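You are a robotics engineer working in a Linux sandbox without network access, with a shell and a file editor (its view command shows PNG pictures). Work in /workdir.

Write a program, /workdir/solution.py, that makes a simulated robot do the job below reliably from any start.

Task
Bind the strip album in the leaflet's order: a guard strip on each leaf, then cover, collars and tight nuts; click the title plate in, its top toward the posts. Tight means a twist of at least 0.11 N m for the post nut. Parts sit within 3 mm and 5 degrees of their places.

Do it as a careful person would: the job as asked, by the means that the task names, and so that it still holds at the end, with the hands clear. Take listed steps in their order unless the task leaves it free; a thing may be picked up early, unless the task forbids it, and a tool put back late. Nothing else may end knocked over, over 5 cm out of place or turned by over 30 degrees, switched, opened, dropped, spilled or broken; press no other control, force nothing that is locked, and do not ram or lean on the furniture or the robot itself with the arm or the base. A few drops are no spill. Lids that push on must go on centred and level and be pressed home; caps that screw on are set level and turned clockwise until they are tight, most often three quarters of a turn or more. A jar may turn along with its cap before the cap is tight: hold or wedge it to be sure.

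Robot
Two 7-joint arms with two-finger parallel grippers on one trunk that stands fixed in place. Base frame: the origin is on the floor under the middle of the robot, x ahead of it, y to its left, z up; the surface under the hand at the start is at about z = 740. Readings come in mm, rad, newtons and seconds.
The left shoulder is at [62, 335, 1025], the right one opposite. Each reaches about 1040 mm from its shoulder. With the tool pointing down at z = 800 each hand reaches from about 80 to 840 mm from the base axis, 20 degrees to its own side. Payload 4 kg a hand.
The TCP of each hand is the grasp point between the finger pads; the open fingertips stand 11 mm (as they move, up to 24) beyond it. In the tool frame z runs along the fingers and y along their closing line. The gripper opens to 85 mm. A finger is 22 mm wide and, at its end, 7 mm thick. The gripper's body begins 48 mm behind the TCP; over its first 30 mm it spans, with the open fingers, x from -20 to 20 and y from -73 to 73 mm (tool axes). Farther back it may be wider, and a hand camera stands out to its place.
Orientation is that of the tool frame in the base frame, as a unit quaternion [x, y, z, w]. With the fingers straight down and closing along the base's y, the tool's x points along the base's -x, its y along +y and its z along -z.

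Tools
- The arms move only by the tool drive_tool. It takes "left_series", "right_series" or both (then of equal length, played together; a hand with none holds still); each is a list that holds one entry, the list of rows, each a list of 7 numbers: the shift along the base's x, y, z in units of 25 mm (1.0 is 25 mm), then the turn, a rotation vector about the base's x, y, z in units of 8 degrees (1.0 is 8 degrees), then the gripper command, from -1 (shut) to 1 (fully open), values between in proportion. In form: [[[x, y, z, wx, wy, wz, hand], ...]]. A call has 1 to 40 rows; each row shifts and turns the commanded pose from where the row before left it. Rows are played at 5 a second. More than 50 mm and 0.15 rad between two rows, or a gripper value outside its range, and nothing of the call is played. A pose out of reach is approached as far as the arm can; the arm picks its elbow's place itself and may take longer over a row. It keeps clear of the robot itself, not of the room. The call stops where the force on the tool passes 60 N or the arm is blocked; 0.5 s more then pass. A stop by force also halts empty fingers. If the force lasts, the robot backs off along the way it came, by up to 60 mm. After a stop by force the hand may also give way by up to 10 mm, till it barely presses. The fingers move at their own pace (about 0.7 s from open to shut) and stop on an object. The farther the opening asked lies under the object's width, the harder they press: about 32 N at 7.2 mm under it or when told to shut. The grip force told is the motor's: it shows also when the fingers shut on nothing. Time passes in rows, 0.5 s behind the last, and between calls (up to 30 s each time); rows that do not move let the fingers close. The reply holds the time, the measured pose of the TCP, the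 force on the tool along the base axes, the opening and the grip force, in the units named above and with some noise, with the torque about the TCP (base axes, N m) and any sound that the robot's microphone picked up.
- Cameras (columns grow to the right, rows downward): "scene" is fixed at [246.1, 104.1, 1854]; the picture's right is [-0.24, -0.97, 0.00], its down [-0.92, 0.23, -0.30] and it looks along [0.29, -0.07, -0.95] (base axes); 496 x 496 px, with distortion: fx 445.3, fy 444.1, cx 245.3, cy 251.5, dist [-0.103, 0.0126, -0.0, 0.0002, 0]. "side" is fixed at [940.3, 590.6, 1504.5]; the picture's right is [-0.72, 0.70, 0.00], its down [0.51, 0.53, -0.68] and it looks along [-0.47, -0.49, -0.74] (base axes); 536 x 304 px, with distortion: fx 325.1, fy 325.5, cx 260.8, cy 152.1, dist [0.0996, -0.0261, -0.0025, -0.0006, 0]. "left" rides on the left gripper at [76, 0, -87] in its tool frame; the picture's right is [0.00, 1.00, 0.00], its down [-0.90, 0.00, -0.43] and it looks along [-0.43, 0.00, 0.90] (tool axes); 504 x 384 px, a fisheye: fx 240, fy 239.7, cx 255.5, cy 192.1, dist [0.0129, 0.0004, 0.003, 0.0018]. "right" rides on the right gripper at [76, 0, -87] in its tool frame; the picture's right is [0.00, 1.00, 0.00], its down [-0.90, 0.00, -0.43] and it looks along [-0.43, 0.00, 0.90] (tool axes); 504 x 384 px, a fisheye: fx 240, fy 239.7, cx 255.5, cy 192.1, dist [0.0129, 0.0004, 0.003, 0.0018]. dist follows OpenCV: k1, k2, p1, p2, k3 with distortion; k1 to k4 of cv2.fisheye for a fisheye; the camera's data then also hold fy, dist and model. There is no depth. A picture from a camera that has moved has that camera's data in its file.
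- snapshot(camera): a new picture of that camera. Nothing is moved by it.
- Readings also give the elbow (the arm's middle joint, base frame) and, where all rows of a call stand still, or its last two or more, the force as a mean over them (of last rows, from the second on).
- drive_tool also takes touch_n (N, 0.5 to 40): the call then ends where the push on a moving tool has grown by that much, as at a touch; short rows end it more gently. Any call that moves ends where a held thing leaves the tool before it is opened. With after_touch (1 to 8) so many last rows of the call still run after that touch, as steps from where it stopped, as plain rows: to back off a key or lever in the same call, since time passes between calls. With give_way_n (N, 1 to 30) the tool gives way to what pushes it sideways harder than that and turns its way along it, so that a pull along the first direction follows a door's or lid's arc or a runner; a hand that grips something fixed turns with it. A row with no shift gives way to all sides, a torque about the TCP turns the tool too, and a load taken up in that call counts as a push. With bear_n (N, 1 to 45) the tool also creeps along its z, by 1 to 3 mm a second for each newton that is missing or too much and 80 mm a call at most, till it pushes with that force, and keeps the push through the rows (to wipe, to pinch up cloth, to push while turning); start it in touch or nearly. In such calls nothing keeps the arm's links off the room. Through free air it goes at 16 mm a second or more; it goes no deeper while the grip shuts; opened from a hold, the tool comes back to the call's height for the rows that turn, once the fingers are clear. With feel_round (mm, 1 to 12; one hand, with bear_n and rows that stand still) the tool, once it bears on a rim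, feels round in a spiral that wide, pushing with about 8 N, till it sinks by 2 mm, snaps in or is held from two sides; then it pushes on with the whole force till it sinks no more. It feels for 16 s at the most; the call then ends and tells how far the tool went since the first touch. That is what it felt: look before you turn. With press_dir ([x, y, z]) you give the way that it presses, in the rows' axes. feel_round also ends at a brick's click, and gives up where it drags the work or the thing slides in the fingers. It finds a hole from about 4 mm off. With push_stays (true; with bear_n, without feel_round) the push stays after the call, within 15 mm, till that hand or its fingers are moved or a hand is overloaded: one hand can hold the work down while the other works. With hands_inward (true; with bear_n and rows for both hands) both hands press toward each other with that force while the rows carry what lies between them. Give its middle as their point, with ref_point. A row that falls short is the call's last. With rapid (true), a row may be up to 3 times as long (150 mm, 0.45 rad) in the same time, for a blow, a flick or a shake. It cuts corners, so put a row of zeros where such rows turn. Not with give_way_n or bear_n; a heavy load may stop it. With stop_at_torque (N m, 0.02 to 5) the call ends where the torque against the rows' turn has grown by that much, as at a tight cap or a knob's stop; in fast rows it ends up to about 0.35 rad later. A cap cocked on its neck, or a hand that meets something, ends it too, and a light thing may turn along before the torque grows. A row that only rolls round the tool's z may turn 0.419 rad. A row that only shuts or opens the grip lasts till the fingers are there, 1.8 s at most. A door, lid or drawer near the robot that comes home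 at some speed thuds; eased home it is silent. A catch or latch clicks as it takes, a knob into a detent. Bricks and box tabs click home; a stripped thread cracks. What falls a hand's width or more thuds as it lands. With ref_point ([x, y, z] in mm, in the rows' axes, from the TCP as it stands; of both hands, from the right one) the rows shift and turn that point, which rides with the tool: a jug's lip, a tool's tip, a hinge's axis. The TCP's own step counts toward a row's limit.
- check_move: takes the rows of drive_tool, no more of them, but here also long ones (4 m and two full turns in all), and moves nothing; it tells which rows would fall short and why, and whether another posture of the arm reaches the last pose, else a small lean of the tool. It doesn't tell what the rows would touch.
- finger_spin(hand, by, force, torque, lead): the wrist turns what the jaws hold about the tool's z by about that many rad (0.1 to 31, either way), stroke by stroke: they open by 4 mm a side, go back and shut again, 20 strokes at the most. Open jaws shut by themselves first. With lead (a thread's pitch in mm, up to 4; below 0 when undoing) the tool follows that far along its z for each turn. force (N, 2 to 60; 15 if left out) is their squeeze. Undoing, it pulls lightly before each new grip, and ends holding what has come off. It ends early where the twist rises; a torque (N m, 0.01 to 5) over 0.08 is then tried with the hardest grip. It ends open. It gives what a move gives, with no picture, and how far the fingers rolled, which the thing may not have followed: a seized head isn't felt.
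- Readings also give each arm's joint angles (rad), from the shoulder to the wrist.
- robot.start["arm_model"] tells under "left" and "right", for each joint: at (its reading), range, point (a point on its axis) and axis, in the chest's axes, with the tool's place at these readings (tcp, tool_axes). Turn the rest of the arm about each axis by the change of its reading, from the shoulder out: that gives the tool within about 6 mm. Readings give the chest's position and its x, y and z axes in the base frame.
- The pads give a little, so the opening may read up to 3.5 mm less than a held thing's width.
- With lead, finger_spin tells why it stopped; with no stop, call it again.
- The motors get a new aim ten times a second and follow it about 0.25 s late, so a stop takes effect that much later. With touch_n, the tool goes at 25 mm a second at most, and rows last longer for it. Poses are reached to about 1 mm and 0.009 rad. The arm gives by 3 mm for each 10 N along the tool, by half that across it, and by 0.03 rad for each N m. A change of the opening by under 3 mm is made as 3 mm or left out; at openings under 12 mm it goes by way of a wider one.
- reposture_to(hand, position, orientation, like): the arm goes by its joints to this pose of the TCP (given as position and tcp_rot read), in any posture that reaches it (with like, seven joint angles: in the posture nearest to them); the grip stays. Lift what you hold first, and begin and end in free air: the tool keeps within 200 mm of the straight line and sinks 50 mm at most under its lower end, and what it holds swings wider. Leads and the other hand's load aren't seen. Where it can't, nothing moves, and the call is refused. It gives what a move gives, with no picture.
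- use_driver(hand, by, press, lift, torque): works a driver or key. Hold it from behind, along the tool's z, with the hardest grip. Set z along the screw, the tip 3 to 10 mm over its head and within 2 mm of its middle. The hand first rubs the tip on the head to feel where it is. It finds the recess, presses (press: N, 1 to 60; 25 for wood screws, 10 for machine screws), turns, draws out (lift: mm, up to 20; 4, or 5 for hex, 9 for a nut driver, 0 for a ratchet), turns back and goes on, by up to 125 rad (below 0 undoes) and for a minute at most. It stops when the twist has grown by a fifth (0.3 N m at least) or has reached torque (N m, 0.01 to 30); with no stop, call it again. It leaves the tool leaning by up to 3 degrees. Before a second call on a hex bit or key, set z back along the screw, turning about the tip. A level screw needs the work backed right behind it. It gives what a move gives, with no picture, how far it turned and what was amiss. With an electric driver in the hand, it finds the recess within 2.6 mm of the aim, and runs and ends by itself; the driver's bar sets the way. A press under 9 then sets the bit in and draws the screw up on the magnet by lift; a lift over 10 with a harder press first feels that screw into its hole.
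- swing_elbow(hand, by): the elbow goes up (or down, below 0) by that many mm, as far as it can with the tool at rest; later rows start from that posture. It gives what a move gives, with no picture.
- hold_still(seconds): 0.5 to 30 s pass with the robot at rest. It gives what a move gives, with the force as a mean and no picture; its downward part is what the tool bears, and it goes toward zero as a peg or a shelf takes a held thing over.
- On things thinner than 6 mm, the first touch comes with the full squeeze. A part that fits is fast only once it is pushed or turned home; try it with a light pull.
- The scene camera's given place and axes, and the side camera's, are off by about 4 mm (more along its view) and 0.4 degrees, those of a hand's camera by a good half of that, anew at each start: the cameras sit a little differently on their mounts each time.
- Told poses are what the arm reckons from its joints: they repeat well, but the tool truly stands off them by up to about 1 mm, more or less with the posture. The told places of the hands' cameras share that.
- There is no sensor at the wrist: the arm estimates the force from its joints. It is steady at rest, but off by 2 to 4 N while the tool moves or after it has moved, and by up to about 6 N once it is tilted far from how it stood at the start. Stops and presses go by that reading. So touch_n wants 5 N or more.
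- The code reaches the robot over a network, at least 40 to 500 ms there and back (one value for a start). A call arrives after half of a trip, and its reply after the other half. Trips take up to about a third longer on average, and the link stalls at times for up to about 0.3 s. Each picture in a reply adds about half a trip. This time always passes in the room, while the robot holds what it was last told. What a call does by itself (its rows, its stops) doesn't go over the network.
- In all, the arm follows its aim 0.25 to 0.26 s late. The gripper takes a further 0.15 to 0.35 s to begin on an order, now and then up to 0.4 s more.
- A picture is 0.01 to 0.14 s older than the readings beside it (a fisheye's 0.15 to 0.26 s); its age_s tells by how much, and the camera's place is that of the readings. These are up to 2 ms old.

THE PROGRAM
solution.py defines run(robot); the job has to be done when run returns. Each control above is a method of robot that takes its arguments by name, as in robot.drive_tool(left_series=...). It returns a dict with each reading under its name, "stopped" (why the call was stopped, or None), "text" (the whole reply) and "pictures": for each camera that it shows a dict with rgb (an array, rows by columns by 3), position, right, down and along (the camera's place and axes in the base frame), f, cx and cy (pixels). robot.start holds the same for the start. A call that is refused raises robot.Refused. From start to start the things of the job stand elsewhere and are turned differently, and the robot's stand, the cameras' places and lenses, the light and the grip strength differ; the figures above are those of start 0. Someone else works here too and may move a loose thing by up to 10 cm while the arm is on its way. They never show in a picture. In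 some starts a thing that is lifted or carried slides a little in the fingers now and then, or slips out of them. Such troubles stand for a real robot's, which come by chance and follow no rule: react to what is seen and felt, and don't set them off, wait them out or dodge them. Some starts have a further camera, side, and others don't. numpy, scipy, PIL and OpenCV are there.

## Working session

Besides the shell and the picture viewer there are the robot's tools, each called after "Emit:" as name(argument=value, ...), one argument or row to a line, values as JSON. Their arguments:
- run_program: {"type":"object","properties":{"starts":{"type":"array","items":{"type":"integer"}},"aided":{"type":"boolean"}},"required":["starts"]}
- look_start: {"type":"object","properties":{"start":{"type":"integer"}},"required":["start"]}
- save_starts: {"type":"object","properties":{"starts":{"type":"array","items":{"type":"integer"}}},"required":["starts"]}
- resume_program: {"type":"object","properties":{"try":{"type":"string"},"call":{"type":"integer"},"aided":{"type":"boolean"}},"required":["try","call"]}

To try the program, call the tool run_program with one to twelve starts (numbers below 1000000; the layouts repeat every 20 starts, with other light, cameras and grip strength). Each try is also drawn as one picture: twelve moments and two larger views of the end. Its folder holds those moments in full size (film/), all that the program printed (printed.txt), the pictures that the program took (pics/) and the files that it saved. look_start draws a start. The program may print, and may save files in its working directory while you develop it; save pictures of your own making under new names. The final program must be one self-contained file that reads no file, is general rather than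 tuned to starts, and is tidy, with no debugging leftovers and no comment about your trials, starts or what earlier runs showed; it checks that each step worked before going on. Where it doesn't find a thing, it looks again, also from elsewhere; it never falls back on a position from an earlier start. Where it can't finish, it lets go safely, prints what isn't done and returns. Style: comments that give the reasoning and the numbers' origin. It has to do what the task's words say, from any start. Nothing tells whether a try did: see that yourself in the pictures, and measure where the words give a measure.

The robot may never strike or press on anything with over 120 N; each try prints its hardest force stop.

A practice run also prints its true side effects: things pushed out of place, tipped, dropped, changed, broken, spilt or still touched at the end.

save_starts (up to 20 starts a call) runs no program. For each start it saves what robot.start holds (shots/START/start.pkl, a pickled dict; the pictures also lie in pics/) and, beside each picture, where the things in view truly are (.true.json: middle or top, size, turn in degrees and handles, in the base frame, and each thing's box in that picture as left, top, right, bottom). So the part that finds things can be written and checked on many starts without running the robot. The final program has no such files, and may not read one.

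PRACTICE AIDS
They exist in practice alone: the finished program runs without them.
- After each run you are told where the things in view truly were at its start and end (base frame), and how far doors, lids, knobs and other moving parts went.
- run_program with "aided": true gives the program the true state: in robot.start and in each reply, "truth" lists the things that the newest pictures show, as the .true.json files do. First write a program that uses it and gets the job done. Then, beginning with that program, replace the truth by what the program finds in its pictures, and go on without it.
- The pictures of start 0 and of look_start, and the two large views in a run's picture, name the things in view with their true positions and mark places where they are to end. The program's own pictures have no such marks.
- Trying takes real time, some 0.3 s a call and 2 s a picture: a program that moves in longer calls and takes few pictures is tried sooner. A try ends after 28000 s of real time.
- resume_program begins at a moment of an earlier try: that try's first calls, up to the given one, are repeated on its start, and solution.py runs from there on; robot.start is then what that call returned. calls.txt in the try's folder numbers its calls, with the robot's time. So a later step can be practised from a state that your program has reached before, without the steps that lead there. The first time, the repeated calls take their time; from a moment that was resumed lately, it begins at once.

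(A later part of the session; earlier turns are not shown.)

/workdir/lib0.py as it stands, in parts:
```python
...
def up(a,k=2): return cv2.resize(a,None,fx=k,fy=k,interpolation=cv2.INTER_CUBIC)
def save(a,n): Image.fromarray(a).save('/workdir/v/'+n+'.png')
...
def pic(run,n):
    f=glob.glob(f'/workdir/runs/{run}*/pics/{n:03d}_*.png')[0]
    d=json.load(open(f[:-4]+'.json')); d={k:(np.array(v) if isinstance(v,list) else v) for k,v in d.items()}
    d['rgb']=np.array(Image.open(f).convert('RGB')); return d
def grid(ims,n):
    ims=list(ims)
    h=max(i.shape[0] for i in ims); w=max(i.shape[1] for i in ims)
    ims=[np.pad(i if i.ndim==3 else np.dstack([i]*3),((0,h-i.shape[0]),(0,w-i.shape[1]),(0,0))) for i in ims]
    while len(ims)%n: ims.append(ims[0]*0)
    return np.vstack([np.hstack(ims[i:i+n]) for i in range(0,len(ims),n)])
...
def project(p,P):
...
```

```bash
cd /workdir; grep "^go" runs/003_start13/printed.txt | cut -c1-250; ls runs/003_start13/pics/*.png | xargs -n1 basename | tr '\n' ' '
```

```text
go right [608.9  40.4 860. ] err [-0.35  0.26 -1.  ] [-0.15 -0.17 -0.03] F [-0.9, -0.2, -0.4] gap 85.1 0.1 t 3.2 None []
go right [608.9  40.4 825. ] err [-0.65 -0.34 -0.4 ] [-0.15 -0.17 -0.03] F [-0.2, -1.2, 0.1] gap 85.1 0.1 t 4.7 None []
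go right [589.  38. 825.] err [-0.2 -0.3 -0.8] [-0.15 -0.17 -0.03] F [-0.7, 1.2, 0.6] gap 85.1 0.0 t 6.3 None []
go right [569.1  35.6 825. ] err [-0.45 -0.46 -0.1 ] [-0.15 -0.17 -0.03] F [0.4, 2.2, -0.8] gap 85.1 0.0 t 7.8 None []
go right [611.8  16.6 825. ] err [-0.58 -0.52 -0.7 ] [-0.15 -0.17 -0.03] F [0.2, -1.4, -1.6] gap 85.1 0.0 t 9.5 None []
go right [611.8  16.6 775. ] err [-0.88 -0.22 -0.5 ] [-0.15 -0.17 -0.03] F [-1.0, 1.0, -0.2] gap 85.1 0.0 t 11.2 None []
go right [607.6  50.4 775. ] err [-1.03 -0.36 -1.  ] [-0.15 -0.17 -0.03] F [-1.4, -0.5, -1.4] gap 85.1 0.2 t 12.8 None []
go right [604.   80.1 775. ] err [-0.28  0.06  0.2 ] [-0.15 -0.17 -0.03] F [-0.5, 0.5, 1.7] gap 85.1 0.1 t 14.3 None []
go right [604.   80.1 850. ] err [-0.78 -1.04  0.  ] [-0.15 -0.17 -0.03] F [0.2, 0.4, -0.8] gap 85.1 0.1 t 16.0 None []
go right [608.9  40.4 850. ] err [-0.05 -0.54 -0.2 ] [ 0.36 -0.21 -0.12] F [-0.9, 0.6, -1.6] gap 85.1 0.0 t 19.5 None []
go right [614.9  -9.2 850. ] err [-1.44 -0.41 -0.5 ] [ 0.36 -0.21 -0.12] F [0.6, 0.6, 0.5] gap 85.1 0.1 t 21.2 None []
go right [624.9  -8.  775. ] err [-0.67 -0.13 -0.4 ] [ 0.24 -0.1  -0.12] F [-0.8, 1.2, 0.5] gap 85.1 0.1 t 22.6 None []
go right [624.9  -8.  790. ] err [-0.47 -0.13 -0.1 ] [ 0.11  0.02 -0.11] F [0.3, 0.7, -0.1] gap 85.1 0.1 t 25.2 None []
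go right [654.6  -4.3 790. ] err [-0.95 -0.18 -0.5 ] [ 0.11  0.02 -0.11] F [-0.4, -1.5, 1.4] gap 85.1 0.1 t 26.7 None []
go right [624.9  -8.  860. ] err [-0.97 -0.03 -0.3 ] [ 0.1   0.24 -0.12] F [0.5, -0.2, -0.2] gap 85.1 0.0 t 29.2 None []
go right [608.9  40.4 860. ] err [  6.75 -22.24  -0.9 ] [  0.15   0.34 -40.79] F [-0.5, 0.1, -0.9] gap 85.1 0.1 t 32.2 None []
go right [608.9  40.4 825. ] err [  6.65 -22.34  -0.3 ] [ -0.09   0.08 -40.95] F [0.6, 0.3, -2.7] gap 85.1 0.1 t 33.7 None []
go right [608.9  40.4 860. ] err [  6.25 -21.84   0.1 ] [  0.    -0.   -40.95] F [-0.3, -0.1, -1.3] gap 85.1 0.0 t 35.2 None []
go right [ 585. -159.  860.] err [ 29.8 175.3  -1.1] [ 1.1000e-01 -1.1000e-01  1.4905e+02] F [-0.2, 0.1, -0.5] gap 85.1 0.2 t 36.1 None []
go right [ 585. -159.  800.] err [ 30.3 175.6  -0.8] [1.1000e-01 1.1000e-01 1.4905e+02] F [0.5, 0.5, -1.1] gap 85.1 0.1 t 37.8 None []
go right [ 603.7 -184.   772. ] err [ 26.58 179.71   5.6 ] [ 1.1000e-01 -1.1000e-01  1.4869e+02] F [1.7, 1.0, -0.8] gap 85.1 0.1 t 39.2 None []
go right [588.1 -99.1 785. ] err [40.96 98.68 -6.7 ] [ 10.56  33.69 145.18] F [1.2, 0.2, 0.5] gap 85.1 0.2 t 40.4 None []
go right [ 585. -159.  860.] err [41.1 98.7 -6.2] [  7.07 -30.81 145.78] F [-0.7, 1.0, 0.7] gap 85.1 0.0 t 42.5 None []
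go right [ 711. -356.  800.] err [-80.4 287.7  50.3] [  6.85 -30.81 145.68] F [-0.3, 3.0, -0.8] gap 85.1 0.1 t 43.8 None []
go right [ 729.7 -381.   772. ] err [-97.92 310.11  75.9 ] [  7.27 -30.75 145.16] F [-1.2, 1.9, -0.2] gap 85.1 0.1 t 44.9 None []
go right [ 697.4 -425.4  772. ] err [-98.25 309.78  76.2 ] [  7.05 -30.75 145.06] F [0.0, 0.5, -0.1] gap 85.1 0.0 t 46.7 None []
go right [ 632.4 -422.   772. ] err [-98.54 309.88  76.  ] [  6.95 -30.64 145.08] F [-0.8, 0.4, -1.3] gap 85.1 0.0 t 48.4 None []
go right [ 636.1 -352.1  790. ] err [-98.7  309.97  76.1 ] [  7.05 -30.75 145.06] F [0.5, 0.1, 0.8] gap 85.1 0.1 t 50.1 None []
go right [ 637.1 -332.1  785. ] err [-97.95 310.2   76.5 ] [ 11.99  58.03 136.08] F [-0.2, 0.1, 2.1] gap 85.1 0.1 t 52.4 None []
go right [ 636.1 -352.1  800. ] err [-98.1  326.27  63.5 ] [-4.01  6.5  73.56] F [1.0, 0.3, -1.6] gap 85.1 0.0 t 54.2 None []
go right [ 636.1 -352.1  785. ] err [-97.7  326.47  63.2 ] [-45.47   8.66  57.54] F [0.8, -2.3, 0.2] gap 85.1 0.0 t 56.5 None []
go right [ 428. -293.  820.] err [-98.3 326.1  63.7] [-4.42  6.51 73.36] F [1.6, 1.0, -0.1] gap 85.1 0.1 t 59.0 None []
go right [ 428. -293.  775.] err [-98.  325.7  62.8] [-4.3   6.51 73.36] F [-1.7, 0.5, -1.3] gap 85.1 0.0 t 60.8 None []
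go right [ 490. -310.  775.] err [-97.2 325.7  63.4] [-4.3   6.51 73.36] F [-1.4, 0.0, 0.8] gap 85.1 0.1 t 62.5 None []
go right [ 520. -380.  785.] err [-97.5 325.7  63. ] [-4.42  6.39 73.36] F [-0.1, 0.4, 0.2] gap 85.1 0.0 t 64.6 None []
go right [ 520. -380.  745.] err [-97.6 326.1  63.3] [-4.42  6.39 73.36] F [0.1, 0.2, 0.2] gap 85.1 0.0 t 73.5 None []
go right [ 520. -380.  785.] err [-34.1 113.3   8.5] [-4.18  6.27 73.27] F [-1.6, 0.1, 0.8] gap 85.1 0.1 t 77.0 None []
go right [ 520. -380.  785.] err [-34.3 113.6   8.1] [-4.3   6.51 73.36] F [-1.5, 0.5, 0.8] gap 57.4 0.0 t 79.2 None []
go right [ 520. -380.  745.] err [-35.  112.2  16. ] [-4.42  6.26 72.54] F [0.2, 0.7, 1.0] gap 57.4 0.2 t 87.4 stopped in row 36 (right hand): the force on the tool changed by as much as was asked; the commanded pose now lies on the row's line, as fa
go right [ 520. -380.  785.] err [-34.9 112.1 -24. ] [-4.42  6.26 72.54] F [0.8, 1.3, 0.6] gap 57.4 0.4 t 89.4 None []
go right [ 520. -380.  785.] err [-33.6 112.1 -19.3] [-4.42  6.01 72.38] F [3.1, -1.1, 8.7] gap 15.6 2.6 t 91.9 None []
go right [ 520. -380.  745.] err [-34.6 112.3  20.6] [-4.42  6.01 72.38] F [-0.2, -0.8, 0.4] gap 14.8 0.0 t 93.6 stopped in row 4 (right hand): the force on the tool changed by as much as was asked; the commanded pose now lies on the row's line, as f
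go right [ 520. -380.  785.] err [-35.7 109.3 -19.2] [-4.05  6.5  72.38] F [0.0, -0.4, 1.2] gap 14.8 0.2 t 95.7 None []
go right [470.  60. 850.] err [-36.3 109.2 -20.2] [-4.29  6.5  72.21] F [-0.5, -0.1, 0.8] gap 85.1 0.1 t 99.1 None []
go right [480.  50. 780.] err [-35.9 109.1 -18.4] [-4.42  6.14 72.29] F [-1.1, 0.1, 3.7] gap 85.5 1.3 t 100.9 None []
go right [480.  50. 785.] err [-37.9 111.6 -15.9] [-44.32   6.37  56.98] F [-3.7, -1.1, 3.6] gap 85.5 0.1 t 103.2 None []
000_left.png 000_right.png 000_scene.png 000_side.png 002_right.png 004_right.png 007_right.png 009_right.png 011_right.png 013_right.png 016_right.png 018_right.png 022_right.png 025_right.png 028_right.png 030_right.png 034_right.png 036_right.png 039_right.png 042_right.png 044_right.png 046_right.png 050_right.png 052_right.png 054_right.png 056_right.png 059_right.png 061_right.png 063_right.png 066_right.png 068_right.png 070_right.png 073_right.png 075_right.png 082_right.png 088_right.png 095_right.png 097_right.png 099_right.png 
```

```bash
cd /workdir; python3 -c "
from lib0 import *
save(grid([pic('003',n)['rgb'] for n in (2,4,7,9,11,13,16,18,22,25,28,30)],3),'a')
def crop(p,P,r,k):
    u,v=project(p,P).round().astype(int); a=np.pad(p['rgb'],((r,r),(r,r),(0,0))); return up(a[v:v+2*r,u:u+2*r],k)
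a=np.radians(-83); 
P=[589-52*np.cos(a)-21*np.sin(a),38-52*np.sin(a)+21*np.cos(a),803]
Q=[589+52*np.cos(a)-21*np.sin(a),38+52*np.sin(a)+21*np.cos(a),803]
save(grid([crop(pic('003',n),P,45,4) for n in (4,7,9,11,13,16,18)]+[crop(pic('003',n),Q,45,4) for n in (4,7,25,28,30)],4),'b')
"
```

```text
(no output)
```

View /workdir/v/a.png

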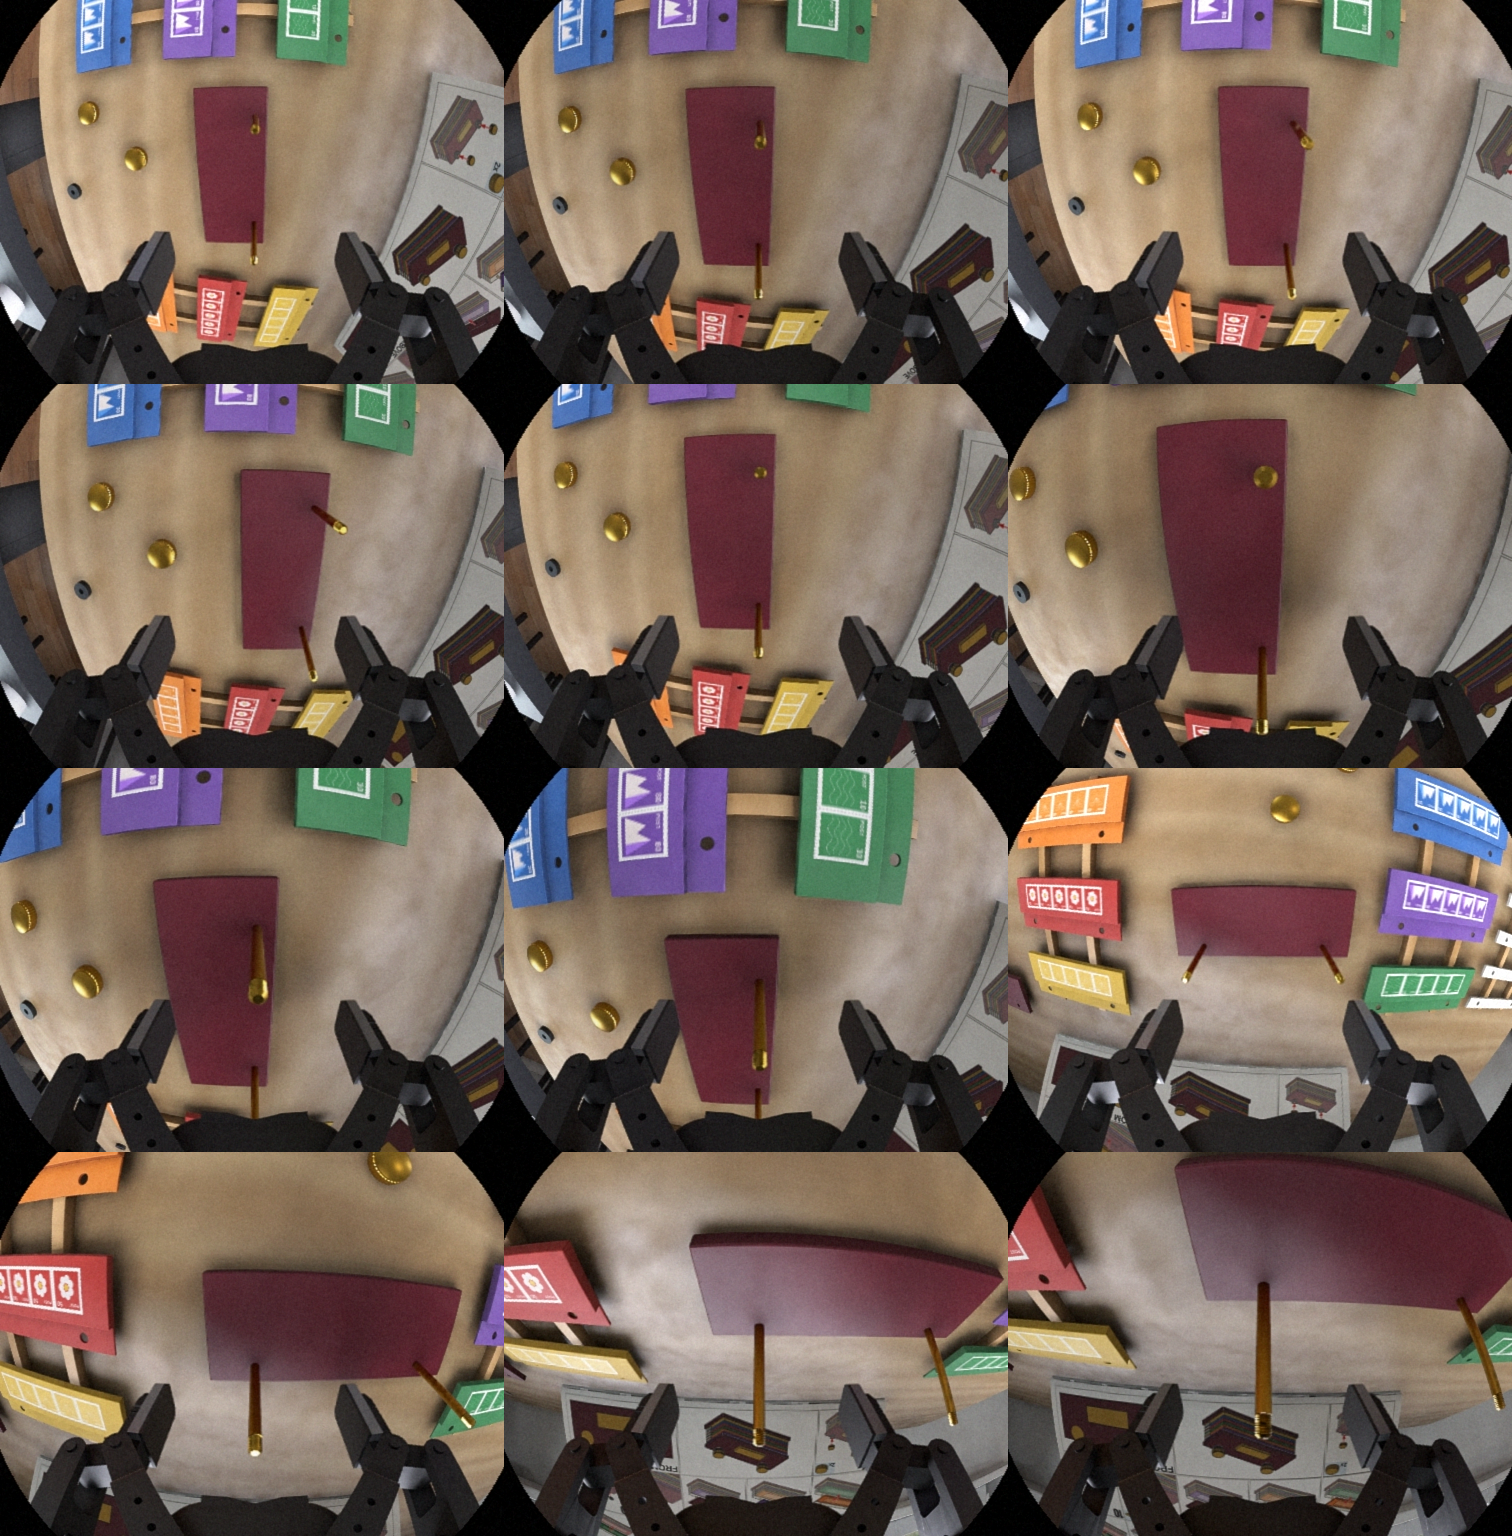

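View /workdir/v/b.png

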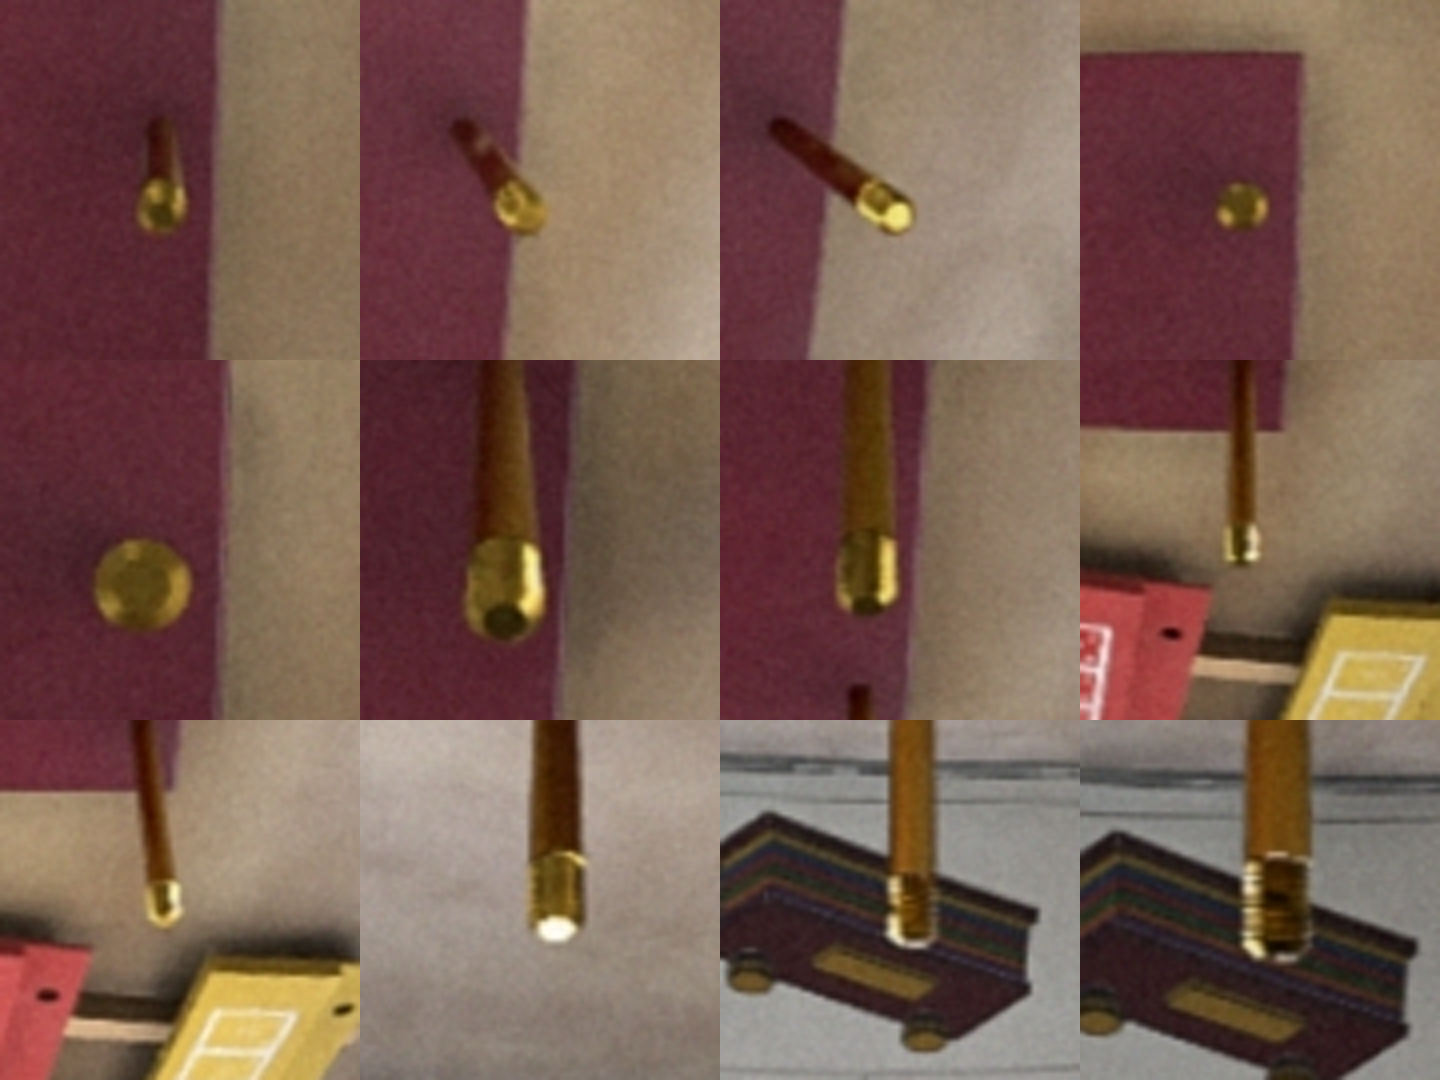

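```bash
cd /workdir; cat > base0.py <<'E'
import numpy as np, cv2, pickle, time
from scipy.spatial.transform import Rotation as Rot
def down(yaw, pitch=0.0):
    return Rot.from_euler('z', yaw, degrees=True)*Rot.from_quat([0,1,0,0])*Rot.from_euler('y',pitch,degrees=True)
class Arm:
    def __init__(s, robot, hand):
        s.r=robot; s.h=hand; s.last=robot.start; s.g=1.0; s.yaw=0.; s.pitch=0.
    def pos(s): return np.array(s.last[s.h+'_position'],float)
    def rot(s): return Rot.from_quat(s.last[s.h+'_tcp_rot'])
    def rows(s,rows,**kw):
        s.last=s.r.drive_tool(**{s.h+'_series':[[[float(x) for x in r] for r in rows]]},**kw); return s.last
    def go(s,p=None,yaw=None,pitch=None,g=None,step=40,astep=.14,hold=1,**kw):
        p=s.pos() if p is None else np.array(p,float)
        yaw=s.yaw if yaw is None else yaw; pitch=s.pitch if pitch is None else pitch
        if g is not None: s.g=g
        d=p-s.pos()
        n=int(max(1,np.ceil(np.linalg.norm(d)/step),np.ceil(np.radians(np.hypot(yaw-s.yaw,pitch-s.pitch))/astep)))
        R0=s.rot(); rows=[]
        for i in range(1,n+1):
            R=down(s.yaw+(yaw-s.yaw)*i/n,s.pitch+(pitch-s.pitch)*i/n)
            rows.append([*(d/n/25),*(np.degrees((R*R0.inv()).as_rotvec())/8),s.g]); R0=R
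        s.rows(rows+[[0]*6+[s.g]]*hold,**kw)
        s.yaw=yaw; s.pitch=pitch
        print('go',s.h,p.round(1),yaw,'err',(s.pos()-p).round(2),np.degrees((s.rot()*R.inv()).as_rotvec()).round(2),'F',s.last[s.h+'_force'],'gap',s.last[s.h+'_finger_gap'],s.last[s.h+'_gripper_force'],'t',s.last['clock'],s.last[s.h+'_joint angles'],s.last['stopped'])
        if not kw and np.linalg.norm(s.pos()-p)>5: raise RuntimeError(s.last['text'])
        return s.last
    def snap(s):
        return s.r.snapshot(camera=s.h)['pictures'][s.h]
E
cat base0.py > solution.py; cat >> solution.py <<'E'
def run(robot):
    T={t['name']:t for t in robot.start['truth']}
    R=Arm(robot,'right'); L=Arm(robot,'left')
    def loc(t,x,y,z):
        a=np.radians(t['yaw']); return np.array([t['centre'][0]+x*np.cos(a)-y*np.sin(a),t['centre'][1]+x*np.sin(a)+y*np.cos(a),z])
    l=T['red album leaf']; y=l['yaw']
    R.go(loc(l,0,0,860),y); R.snap()
    for ax,st in ((0,.25/25),(1,.25/25),(5,.15/8),(3,.15/8)):
        for k in [1]*5+[-1]*5+[0]:
            row=[0]*6+[1]; row[ax]=k*st
            r=R.rows([row]); print('step',ax,k,r['right_position'],r['right_tcp_rot'],r['right_force'],r['right_ft_torque'],r['clock'])
    for i in range(3):
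        p=R.snap(); print(p['position'],p['right'],p['along'])
    R.go(loc(l,0,0,800)); R.snap()
    R.go(loc(l,24,20,772)); R.snap()
    R.go(loc(l,-60,0,785),y,-25); R.snap()
    R.go(loc(l,0,0,860),y,0)
    l=T['album cover']; y=l['yaw']
    R.go(loc(l,0,0,800),y); R.snap()
    R.go(loc(l,24,20,774)); R.snap()
    R.go(loc(l,70,-10,774)); R.snap()
    R.go(loc(l,70,-75,774)); R.snap()
    R.go(loc(l,0,-75,790)); R.snap()
    R.go(loc(l,-20,-75,785),y,-35); R.snap()
    R.go(loc(l,0,-75,800),y-90,0); R.snap()
    R.go(loc(l,0,-75,800),y-180,0); R.snap()
    R.go(loc(l,0,0,800),y-180,0); R.snap()
    R.go([428,-293,820],-90); R.snap()
    R.go([428,-293,775]); R.snap()
    R.go([428,-360,765]); R.snap()
    for g in (1,.35,-.65):
        R.go([520,-380,780],g=g,hold=4); R.snap()
        r=R.go([520,-380,745],step=1.0,touch_n=6,hold=0)
        r=robot.hold_still(seconds=.5); print(r['right_position'],r['right_force'])
        R.go([520,-380,785])
    R.go([520,-380,850],g=1)
    R.go([490,50,850]); R.snap()
    R.go([490,50,775]); R.snap()
    R.go([490,30,785],-90,-35); R.snap()
    R.go([490,30,850],-90,0)
E
```

```text
(no output)
```

Emit:
run_program(
  starts=[13],
  aided=true,
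)

```text
start 13: the program ran to its end; ended at 119 s after 103 calls; force stops 0; side effects: none; picture: runs/004_start13/film.png
truly, at the start (base frame, mm): album back board middle [589.0, 38.0, 773.0], turned -83.0 degrees; yellow album leaf middle [672.0, -163.0, 753.0], turned -93.0 degrees; guard strip middle [421.0, 377.0, 752.0], turned -90.0 degrees; blue album leaf middle [460.0, 198.0, 753.0], turned -85.0 degrees; guard strip middle [466.0, 376.0, 752.0], turned -90.0 degrees; red album leaf middle [585.0, -159.0, 753.0], turned -93.0 degrees; guard strip middle [511.0, 376.0, 752.0], turned -90.0 degrees; green album leaf middle [634.0, 213.0, 753.0], turned -85.0 degrees; guard strip middle [556.0, 376.0, 752.0], turned -90.0 degrees; orange album leaf middle [498.0, -155.0, 753.0], turned -93.0 degrees; guard strip middle [601.0, 376.0, 752.0], turned -90.0 degrees; purple album leaf middle [547.0, 205.0, 753.0], turned -85.0 degrees; guard strip middle [646.0, 376.0, 752.0], turned -90.0 degrees; album cover middle [711.0, -356.0, 753.0], turned -93.0 degrees; post collar middle [409.0, -3.0, 743.0], turned -115.0 degrees; post collar middle [428.0, -293.0, 743.0], turned -72.0 degrees
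truly, at the end (base frame, mm): album back board middle [589.0, 38.0, 773.0], turned -83.0 degrees; yellow album leaf middle [672.0, -163.0, 753.0], turned -93.0 degrees; guard strip middle [421.0, 377.0, 752.0], turned -90.0 degrees; blue album leaf middle [460.0, 198.0, 753.0], turned -85.0 degrees; guard strip middle [466.0, 376.0, 752.0], turned -90.0 degrees; red album leaf middle [585.0, -159.0, 753.0], turned -93.0 degrees; guard strip middle [511.0, 376.0, 752.0], turned -90.0 degrees; green album leaf middle [634.0, 213.0, 753.0], turned -85.0 degrees; guard strip middle [556.0, 376.0, 752.0], turned -90.0 degrees; orange album leaf middle [498.0, -155.0, 753.0], turned -93.0 degrees; guard strip middle [601.0, 376.0, 752.0], turned -90.0 degrees; purple album leaf middle [547.0, 205.0, 753.0], turned -85.0 degrees; guard strip middle [646.0, 376.0, 752.0], turned -90.0 degrees; album cover middle [711.0, -356.0, 753.0], turned -93.0 degrees; post collar middle [409.0, -3.0, 743.0], turned -115.0 degrees; post collar middle [428.0, -293.0, 743.0], turned -72.0 degrees
ose now lies on the row's line, as far along as the tool got
[520.4, -379.8, 751.3] [-0.3, -0.4, 0.5]
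go right [ 520. -380.  785.] -90 err [-0.2  0.1 -0.3] [-0.16 -0.    0.16] F [-0.2, 1.9, -1.3] gap 85.1 0.0 t 89.2 [-0.22, 0.717, -0.164, 1.784, 0.18, 0.656, 1.524] None
go right [ 520. -380.  780.] -90 err [-0.2 -0.6 -0.5] [0.32 0.   0.16] F [0.5, 1.2, 0.2] gap 57.4 0.0 t 90.9 [-0.23, 0.728, -0.171, 1.784, 0.176, 0.646, 1.532] None
go right [ 520. -380.  745.] -90 err [ 0.7 -0.2 14.9] [ 0.   0.  -0.4] F [0.0, -0.1, 2.1] gap 57.4 0.0 t 96.6 [-0.211, 0.766, -0.152, 1.792, 0.19, 0.599, 1.508] stopped in row 24 (right hand): the force on the tool changed by as much as was asked; the commanded pose now lies on the row's line, as far along as the tool got
[520.7, -380.1, 759.9] [0.1, -0.1, 1.6]
go right [ 520. -380.  785.] -90 err [-0.5  0.  -0.6] [-0.08  0.08  0.08] F [0.6, 0.0, 0.5] gap 57.4 0.1 t 98.9 [-0.223, 0.717, -0.169, 1.784, 0.185, 0.656, 1.52] None
go right [ 520. -380.  780.] -90 err [-0.2 -0.1  0.3] [0.08 0.08 0.08] F [-1.1, -0.6, 1.4] gap 14.4 0.1 t 100.5 [-0.222, 0.726, -0.168, 1.784, 0.187, 0.648, 1.518] None
go right [ 520. -380.  745.] -90 err [-0.1 -0.1 19.5] [0.08 0.08 0.08] F [-0.8, 0.3, 1.4] gap 14.4 0.1 t 105.7 [-0.218, 0.757, -0.162, 1.791, 0.195, 0.611, 1.511] stopped in row 21 (right hand): the force on the tool changed by as much as was asked; the commanded pose now lies on the row's line, as far along as the tool got
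[520.0, -380.1, 764.5] [-0.8, 0.1, 0.9]
go right [ 520. -380.  785.] -90 err [ 0.3 -0.1 -0.3] [0.08 0.08 0.08] F [-0.4, -0.8, 0.9] gap 14.4 0.1 t 107.9 [-0.225, 0.719, -0.175, 1.782, 0.188, 0.66, 1.517] None
go right [ 520. -380.  850.] -90 err [-0.6  0.1  0. ] [-0.24 -0.24 -0.32] F [1.4, 0.2, -0.3] gap 85.1 0.1 t 109.7 [-0.248, 0.599, -0.206, 1.74, 0.164, 0.813, 1.529] None
go right [490.  50. 850.] -90 err [-0.8  0.7 -0.3] [0.24 0.08 0.08] F [1.2, 0.9, 0.3] gap 85.1 0.1 t 112.7 [0.625, 0.813, -0.183, 1.293, 0.148, 1.047, 0.747] None
go right [490.  50. 775.] -90 err [ 0.7 -0.5  0.2] [-0.24  0.08  0.08] F [1.4, 0.4, 0.3] gap 85.1 0.0 t 114.3 [0.632, 0.918, -0.168, 1.344, 0.173, 0.897, 0.73] None
go right [490.  30. 785.] -90 err [ 0.4  0.  -0.2] [0.1  0.07 0.23] F [-0.9, 0.0, -0.3] gap 85.1 0.0 t 116.4 [0.904, 1.241, 0.037, 0.728, 0.339, 1.658, 0.635] None
go right [490.  30. 850.] -90 err [ 0.1 -0.1 -0.1] [ 0.08  0.08 -0.4 ] F [2.1, 0.2, -1.1] gap 85.1 0.1 t 118.5 [0.597, 0.784, -0.178, 1.351, 0.145, 1.018, 0.764] None
```

```bash
cd /workdir; cat runs/004_start13/printed.txt | cut -c1-220; ls runs/004_start13/pics/*.png | xargs -n1 basename | tr '\n' ' '
```

```text
go right [ 585. -159.  860.] -93.0 err [ 0.3 -0.5 -0.4] [-0.08  0.08  0.  ] F [-0.7, -0.7, 0.3] gap 85.1 0.1 t 3.2 [0.23, 0.754, -0.148, 1.374, 0.122, 1.023, 1.117] None
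step 0 1 [585.4, -159.5, 859.7] [0.725, 0.689, -0.001, 0.001] [-0.3, -0.7, 0.2] [0.01, 0.11, 0.1] 4.3
step 0 1 [585.4, -159.5, 859.6] [0.725, 0.689, -0.001, 0.001] [-0.5, -0.8, 0.3] [0.0, 0.07, 0.09] 5.2
step 0 1 [585.3, -159.5, 859.6] [0.725, 0.689, -0.001, 0.001] [-0.5, -0.9, 0.2] [0.04, 0.08, 0.1] 6.0
step 0 1 [586.5, -159.5, 859.7] [0.725, 0.689, -0.001, 0.001] [0.0, 0.1, 0.3] [-0.13, 0.08, 0.12] 6.9
step 0 1 [586.4, -159.5, 859.6] [0.725, 0.689, -0.001, 0.001] [-0.3, 0.1, 0.1] [-0.14, 0.04, 0.12] 7.8
step 0 -1 [586.4, -159.5, 859.6] [0.725, 0.689, -0.001, 0.001] [-0.1, 0.0, 0.2] [-0.12, 0.06, 0.11] 8.7
step 0 -1 [586.4, -159.5, 859.6] [0.725, 0.689, -0.001, 0.001] [-0.2, 0.2, 0.2] [-0.15, 0.06, 0.12] 9.5
step 0 -1 [585.5, -159.3, 859.5] [0.725, 0.689, -0.001, 0.001] [-0.4, 0.1, -0.3] [-0.05, 0.01, 0.18] 10.4
step 0 -1 [585.5, -159.3, 859.5] [0.725, 0.689, -0.001, 0.001] [-0.3, -0.1, -0.3] [-0.02, 0.01, 0.18] 11.3
step 0 -1 [585.5, -159.4, 859.5] [0.725, 0.689, -0.001, 0.001] [-0.4, -0.1, -0.1] [-0.02, 0.0, 0.18] 12.1
step 0 0 [585.5, -159.3, 859.5] [0.725, 0.689, -0.001, 0.001] [-0.5, 0.2, -0.2] [-0.07, 0.0, 0.18] 13.0
step 1 1 [585.5, -159.4, 859.5] [0.725, 0.689, -0.001, 0.001] [-0.5, -0.1, -0.3] [-0.02, 0.0, 0.18] 13.9
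step 1 1 [585.5, -159.3, 859.5] [0.725, 0.689, -0.001, 0.001] [-0.5, 0.0, -0.3] [-0.04, -0.01, 0.18] 14.8
step 1 1 [585.5, -159.4, 859.5] [0.725, 0.689, -0.001, 0.001] [-0.3, 0.0, -0.4] [-0.04, 0.02, 0.18] 15.6
step 1 1 [585.6, -158.4, 859.7] [0.725, 0.689, -0.001, 0.001] [-0.9, -0.6, 0.1] [0.01, -0.17, 0.13] 16.5
step 1 1 [585.6, -158.5, 859.5] [0.725, 0.689, -0.001, 0.001] [-1.0, -0.7, 0.1] [0.03, -0.19, 0.13] 17.4
step 1 -1 [585.6, -158.4, 859.6] [0.725, 0.689, -0.001, 0.001] [-0.7, -0.5, 0.1] [0.0, -0.14, 0.13] 18.2
step 1 -1 [585.6, -158.4, 859.6] [0.725, 0.689, -0.001, 0.001] [-0.9, -0.6, 0.1] [0.01, -0.18, 0.13] 19.1
step 1 -1 [585.4, -159.3, 859.4] [0.725, 0.689, -0.001, 0.001] [-1.7, 0.0, 0.1] [-0.1, -0.25, 0.11] 20.0
step 1 -1 [585.4, -159.2, 859.4] [0.725, 0.689, -0.001, 0.001] [-1.6, -0.2, 0.1] [-0.06, -0.22, 0.11] 20.8
step 1 -1 [585.4, -159.2, 859.4] [0.725, 0.689, -0.001, 0.001] [-1.7, -0.2, 0.1] [-0.05, -0.24, 0.11] 21.7
step 1 0 [585.4, -159.2, 859.4] [0.725, 0.689, -0.001, 0.001] [-1.8, -0.4, 0.1] [-0.04, -0.25, 0.11] 22.6
step 5 1 [585.4, -159.2, 859.4] [0.725, 0.689, -0.001, 0.001] [-1.7, -0.2, 0.0] [-0.07, -0.23, 0.12] 23.4
step 5 1 [585.4, -159.2, 859.4] [0.725, 0.689, -0.001, 0.001] [-1.6, -0.2, 0.2] [-0.06, -0.23, 0.11] 24.3
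step 5 1 [585.4, -159.2, 859.4] [0.722, 0.692, -0.001, 0.001] [-2.2, 0.2, 0.2] [-0.04, -0.31, 0.12] 25.2
step 5 1 [585.3, -159.2, 859.4] [0.722, 0.692, -0.001, 0.001] [-2.3, 0.4, 0.3] [-0.07, -0.31, 0.12] 26.0
step 5 1 [585.3, -159.2, 859.4] [0.722, 0.692, -0.001, 0.001] [-2.4, 0.5, 0.1] [-0.07, -0.34, 0.11] 26.9
step 5 -1 [585.4, -159.2, 859.4] [0.722, 0.692, -0.001, 0.001] [-2.3, 0.5, 0.1] [-0.08, -0.33, 0.12] 27.8
step 5 -1 [585.4, -159.2, 859.4] [0.722, 0.692, -0.001, 0.001] [-2.4, 0.3, 0.0] [-0.06, -0.35, 0.12] 28.6
step 5 -1 [585.4, -159.2, 859.4] [0.722, 0.692, -0.001, 0.001] [-2.2, 0.4, 0.3] [-0.06, -0.31, 0.12] 29.5
step 5 -1 [585.3, -159.2, 859.4] [0.725, 0.689, -0.001, 0.001] [-1.6, 0.6, 0.4] [-0.09, -0.21, 0.14] 30.4
step 5 -1 [585.3, -159.2, 859.4] [0.725, 0.689, -0.001, 0.001] [-1.7, 0.6, 0.4] [-0.08, -0.22, 0.14] 31.2
step 5 0 [585.3, -159.2, 859.4] [0.725, 0.689, -0.001, 0.001] [-1.8, 0.6, 0.3] [-0.08, -0.24, 0.14] 32.1
step 3 1 [585.3, -159.2, 859.4] [0.725, 0.689, -0.001, 0.001] [-1.7, 0.9, 0.4] [-0.12, -0.22, 0.14] 33.0
step 3 1 [585.3, -159.3, 859.4] [0.725, 0.689, 0.002, -0.002] [-2.5, 1.4, -1.2] [-0.16, -0.37, 0.19] 33.9
step 3 1 [585.3, -159.3, 859.4] [0.725, 0.689, 0.002, -0.002] [-2.8, 1.5, -1.3] [-0.15, -0.41, 0.19] 34.7
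step 3 1 [585.3, -159.3, 859.4] [0.725, 0.689, 0.002, -0.002] [-2.6, 1.5, -1.1] [-0.16, -0.38, 0.19] 35.6
step 3 1 [585.4, -159.5, 859.4] [0.725, 0.689, 0.005, -0.005] [-0.7, 1.2, -1.7] [-0.17, 0.06, 0.18] 36.5
step 3 -1 [585.3, -159.4, 859.5] [0.725, 0.689, 0.005, -0.005] [-0.6, 1.1, -1.7] [-0.15, 0.07, 0.18] 37.3
step 3 -1 [585.2, -159.1, 859.4] [0.725, 0.689, 0.002, -0.002] [0.7, -0.3, -2.0] [0.07, 0.16, 0.15] 38.2
step 3 -1 [585.3, -159.3, 859.4] [0.725, 0.689, 0.002, -0.002] [0.5, -0.2, -2.1] [0.05, 0.13, 0.15] 39.1
step 3 -1 [585.3, -159.3, 859.4] [0.725, 0.689, 0.002, -0.002] [0.6, -0.4, -1.9] [0.07, 0.14, 0.15] 39.9
step 3 -1 [585.3, -159.2, 859.5] [0.725, 0.689, -0.001, 0.001] [-0.5, 0.3, -0.9] [-0.05, -0.04, 0.19] 40.8
step 3 0 [585.3, -159.2, 859.3] [0.725, 0.689, -0.001, 0.001] [-0.5, 0.2, -1.0] [-0.03, -0.05, 0.2] 41.7
[588.3 -84.2 945.7] [ 9.987e-01 -5.000e-02 -1.000e-04] [-0.0218 -0.4324 -0.9014]
[588.3 -84.2 945.7] [ 0.9987 -0.05   -0.    ] [-0.0217 -0.4324 -0.9014]
[588.3 -84.2 945.7] [ 0.9987 -0.05   -0.    ] [-0.0217 -0.4323 -0.9015]
go right [ 585. -159.  800.] -93.0 err [-0.2 -0.6  0.3] [-0.16  0.    0.08] F [0.2, 1.0, -0.7] gap 85.1 0.1 t 43.7 [0.234, 0.836, -0.141, 1.429, 0.14, 0.888, 1.103] None
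go right [ 603.7 -184.   772. ] -93.0 err [ 0.58  0.01 -0.2 ] [ 0.4  -0.09  0.08] F [-1.1, 0.1, 0.4] gap 85.1 0.0 t 45.3 [0.176, 0.901, -0.147, 1.398, 0.145, 0.852, 1.157] None
go right [588.1 -99.1 785. ] -93.0 err [-0.24  0.38  0.  ] [-0.01 -0.03 -0.15] F [0.2, 0.0, 0.2] gap 85.1 0.1 t 47.2 [0.618, 1.086, 0.063, 1.0, 0.3, 1.335, 0.822] None
go right [ 585. -159.  860.] -93.0 err [ 0.  -0.1  1.1] [-0.32  0.01  0.  ] F [0.3, -0.7, -0.4] gap 85.1 0.0 t 49.1 [0.251, 0.747, -0.113, 1.375, 0.096, 1.025, 1.134] None
go right [ 711. -356.  800.] -93.0 err [-0.1 -0.4 -0.7] [ 0.16 -0.    0.  ] F [-1.2, -0.5, 0.4] gap 85.1 0.0 t 51.5 [-0.094, 1.052, -0.127, 0.937, 0.115, 1.157, 1.501] None
go right [ 729.7 -381.   774. ] -93.0 err [-0.42 -0.49 -0.6 ] [0.25 0.07 0.  ] F [0.1, 0.0, -0.5] gap 85.1 0.0 t 52.9 [-0.124, 1.14, -0.126, 0.826, 0.119, 1.183, 1.545] None
go right [ 697.4 -425.4  774. ] -93.0 err [0.55 1.08 1.4 ] [-0.25 -0.07  0.  ] F [-0.5, 2.1, 0.1] gap 85.1 0.1 t 54.4 [-0.199, 1.065, -0.129, 0.995, 0.133, 1.087, 1.593] None
go right [ 632.4 -422.   774. ] -93.0 err [ 0.46 -0.42 -0.3 ] [ 0.16 -0.    0.  ] F [1.5, -1.3, -0.9] gap 85.1 0.1 t 55.9 [-0.223, 0.925, -0.112, 1.323, 0.108, 0.899, 1.606] None
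go right [ 636.1 -352.1  790. ] -93.0 err [-0.6   0.77  0.2 ] [-0.08  0.08 -0.08] F [0.5, 0.7, 0.4] gap 85.1 0.1 t 57.4 [-0.094, 0.892, -0.106, 1.333, 0.108, 0.922, 1.48] None
go right [ 637.1 -332.1  785. ] -93.0 err [ 0.15 -0.7   0.  ] [-0.08 -0.31 -0.13] F [-0.3, -0.8, -0.4] gap 85.1 0.1 t 59.5 [0.401, 1.056, 0.237, 1.197, 0.414, 1.136, 1.03] None
go right [ 636.1 -352.1  800. ] -183.0 err [-0.2  -0.53  0.2 ] [ 0.11 -0.    0.25] F [-1.0, 0.1, -1.4] gap 85.1 0.2 t 63.3 [0.112, 0.881, 0.293, 1.337, -0.276, 0.962, 0.192] None
go right [ 636.1 -352.1  800. ] -273.0 err [ 0.1  -0.33 -0.3 ] [-0.   -0.16 -0.24] F [-1.4, 0.4, 0.1] gap 85.1 0.0 t 66.8 [0.293, 0.944, 0.654, 1.347, -0.604, 1.049, -1.168] None
go right [ 711. -356.  800.] -273.0 err [-0.2  0.1  0.2] [0.01 0.32 0.25] F [0.0, -1.7, 1.3] gap 85.1 0.1 t 68.3 [0.206, 1.103, 0.665, 0.951, -0.616, 1.26, -1.269] None
go right [ 428. -293.  820.] -90 err [-0.4 -0.8  1.2] [-0.08  0.08  0.16] F [-0.4, -1.0, 1.4] gap 85.1 0.0 t 74.0 [-0.007, 0.503, -0.138, 2.072, 0.122, 0.578, 1.358] None
go right [ 428. -293.  775.] -90 err [0.3 0.1 0.1] [-0.    0.16  0.08] F [-1.8, 1.1, -0.3] gap 85.1 0.1 t 75.5 [0.017, 0.613, -0.11, 2.101, 0.152, 0.436, 1.328] None
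go right [ 428. -360.  765.] -90 err [-0.2  0.1 -0.1] [-0.    0.16  0.08] F [-1.6, 0.4, 0.8] gap 85.1 0.0 t 77.0 [-0.18, 0.639, -0.131, 2.11, 0.197, 0.407, 1.466] None
go right [ 520. -380.  780.] -90 err [-0.2  0.   0. ] [-0.08 -0.4  -0.4 ] F [0.2, -0.4, 0.3] gap 85.1 0.2 t 79.4 [-0.218, 0.723, -0.164, 1.794, 0.185, 0.632, 1.511] None
go right [ 520. -380.  745.] -90 err [0.2 0.2 6.3] [0.   0.   0.16] F [-0.6, -0.1, 1.0] gap 85.1 0.1 t 87.0 [-0.206, 0.784, -0.145, 1.796, 0.188, 0.576, 1.517] stopped in row 33 (right hand): the force on the tool change
[520.4, -379.8, 751.3] [-0.3, -0.4, 0.5]
go right [ 520. -380.  785.] -90 err [-0.2  0.1 -0.3] [-0.16 -0.    0.16] F [-0.2, 1.9, -1.3] gap 85.1 0.0 t 89.2 [-0.22, 0.717, -0.164, 1.784, 0.18, 0.656, 1.524] None
go right [ 520. -380.  780.] -90 err [-0.2 -0.6 -0.5] [0.32 0.   0.16] F [0.5, 1.2, 0.2] gap 57.4 0.0 t 90.9 [-0.23, 0.728, -0.171, 1.784, 0.176, 0.646, 1.532] None
go right [ 520. -380.  745.] -90 err [ 0.7 -0.2 14.9] [ 0.   0.  -0.4] F [0.0, -0.1, 2.1] gap 57.4 0.0 t 96.6 [-0.211, 0.766, -0.152, 1.792, 0.19, 0.599, 1.508] stopped in row 24 (right hand): the force on the tool chang
[520.7, -380.1, 759.9] [0.1, -0.1, 1.6]
go right [ 520. -380.  785.] -90 err [-0.5  0.  -0.6] [-0.08  0.08  0.08] F [0.6, 0.0, 0.5] gap 57.4 0.1 t 98.9 [-0.223, 0.717, -0.169, 1.784, 0.185, 0.656, 1.52] None
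go right [ 520. -380.  780.] -90 err [-0.2 -0.1  0.3] [0.08 0.08 0.08] F [-1.1, -0.6, 1.4] gap 14.4 0.1 t 100.5 [-0.222, 0.726, -0.168, 1.784, 0.187, 0.648, 1.518] None
go right [ 520. -380.  745.] -90 err [-0.1 -0.1 19.5] [0.08 0.08 0.08] F [-0.8, 0.3, 1.4] gap 14.4 0.1 t 105.7 [-0.218, 0.757, -0.162, 1.791, 0.195, 0.611, 1.511] stopped in row 21 (right hand): the force on the tool cha
[520.0, -380.1, 764.5] [-0.8, 0.1, 0.9]
go right [ 520. -380.  785.] -90 err [ 0.3 -0.1 -0.3] [0.08 0.08 0.08] F [-0.4, -0.8, 0.9] gap 14.4 0.1 t 107.9 [-0.225, 0.719, -0.175, 1.782, 0.188, 0.66, 1.517] None
go right [ 520. -380.  850.] -90 err [-0.6  0.1  0. ] [-0.24 -0.24 -0.32] F [1.4, 0.2, -0.3] gap 85.1 0.1 t 109.7 [-0.248, 0.599, -0.206, 1.74, 0.164, 0.813, 1.529] None
go right [490.  50. 850.] -90 err [-0.8  0.7 -0.3] [0.24 0.08 0.08] F [1.2, 0.9, 0.3] gap 85.1 0.1 t 112.7 [0.625, 0.813, -0.183, 1.293, 0.148, 1.047, 0.747] None
go right [490.  50. 775.] -90 err [ 0.7 -0.5  0.2] [-0.24  0.08  0.08] F [1.4, 0.4, 0.3] gap 85.1 0.0 t 114.3 [0.632, 0.918, -0.168, 1.344, 0.173, 0.897, 0.73] None
go right [490.  30. 785.] -90 err [ 0.4  0.  -0.2] [0.1  0.07 0.23] F [-0.9, 0.0, -0.3] gap 85.1 0.0 t 116.4 [0.904, 1.241, 0.037, 0.728, 0.339, 1.658, 0.635] None
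go right [490.  30. 850.] -90 err [ 0.1 -0.1 -0.1] [ 0.08  0.08 -0.4 ] F [2.1, 0.2, -1.1] gap 85.1 0.1 t 118.5 [0.597, 0.784, -0.178, 1.351, 0.145, 1.018, 0.764] None
000_left.png 000_right.png 000_scene.png 000_side.png 002_right.png 055_right.png 056_right.png 057_right.png 059_right.png 061_right.png 064_right.png 067_right.png 070_right.png 072_right.png 074_right.png 076_right.png 079_right.png 081_right.png 084_right.png 086_right.png 089_right.png 091_right.png 093_right.png 096_right.png 102_right.png 108_right.png 116_right.png 118_right.png 120_right.png 
```

```bash
cd /workdir; python3 -c "
from lib0 import *
save(grid([pic('004',n)['rgb'] for n in (59,61,64,70,72,74,76,79,81,84,86,89)],3),'a')
save(grid([pic('004',n)['rgb'] for n in (91,93,96,102,108,116,118,120)],3),'b')
"
```

```text
(no output)
```

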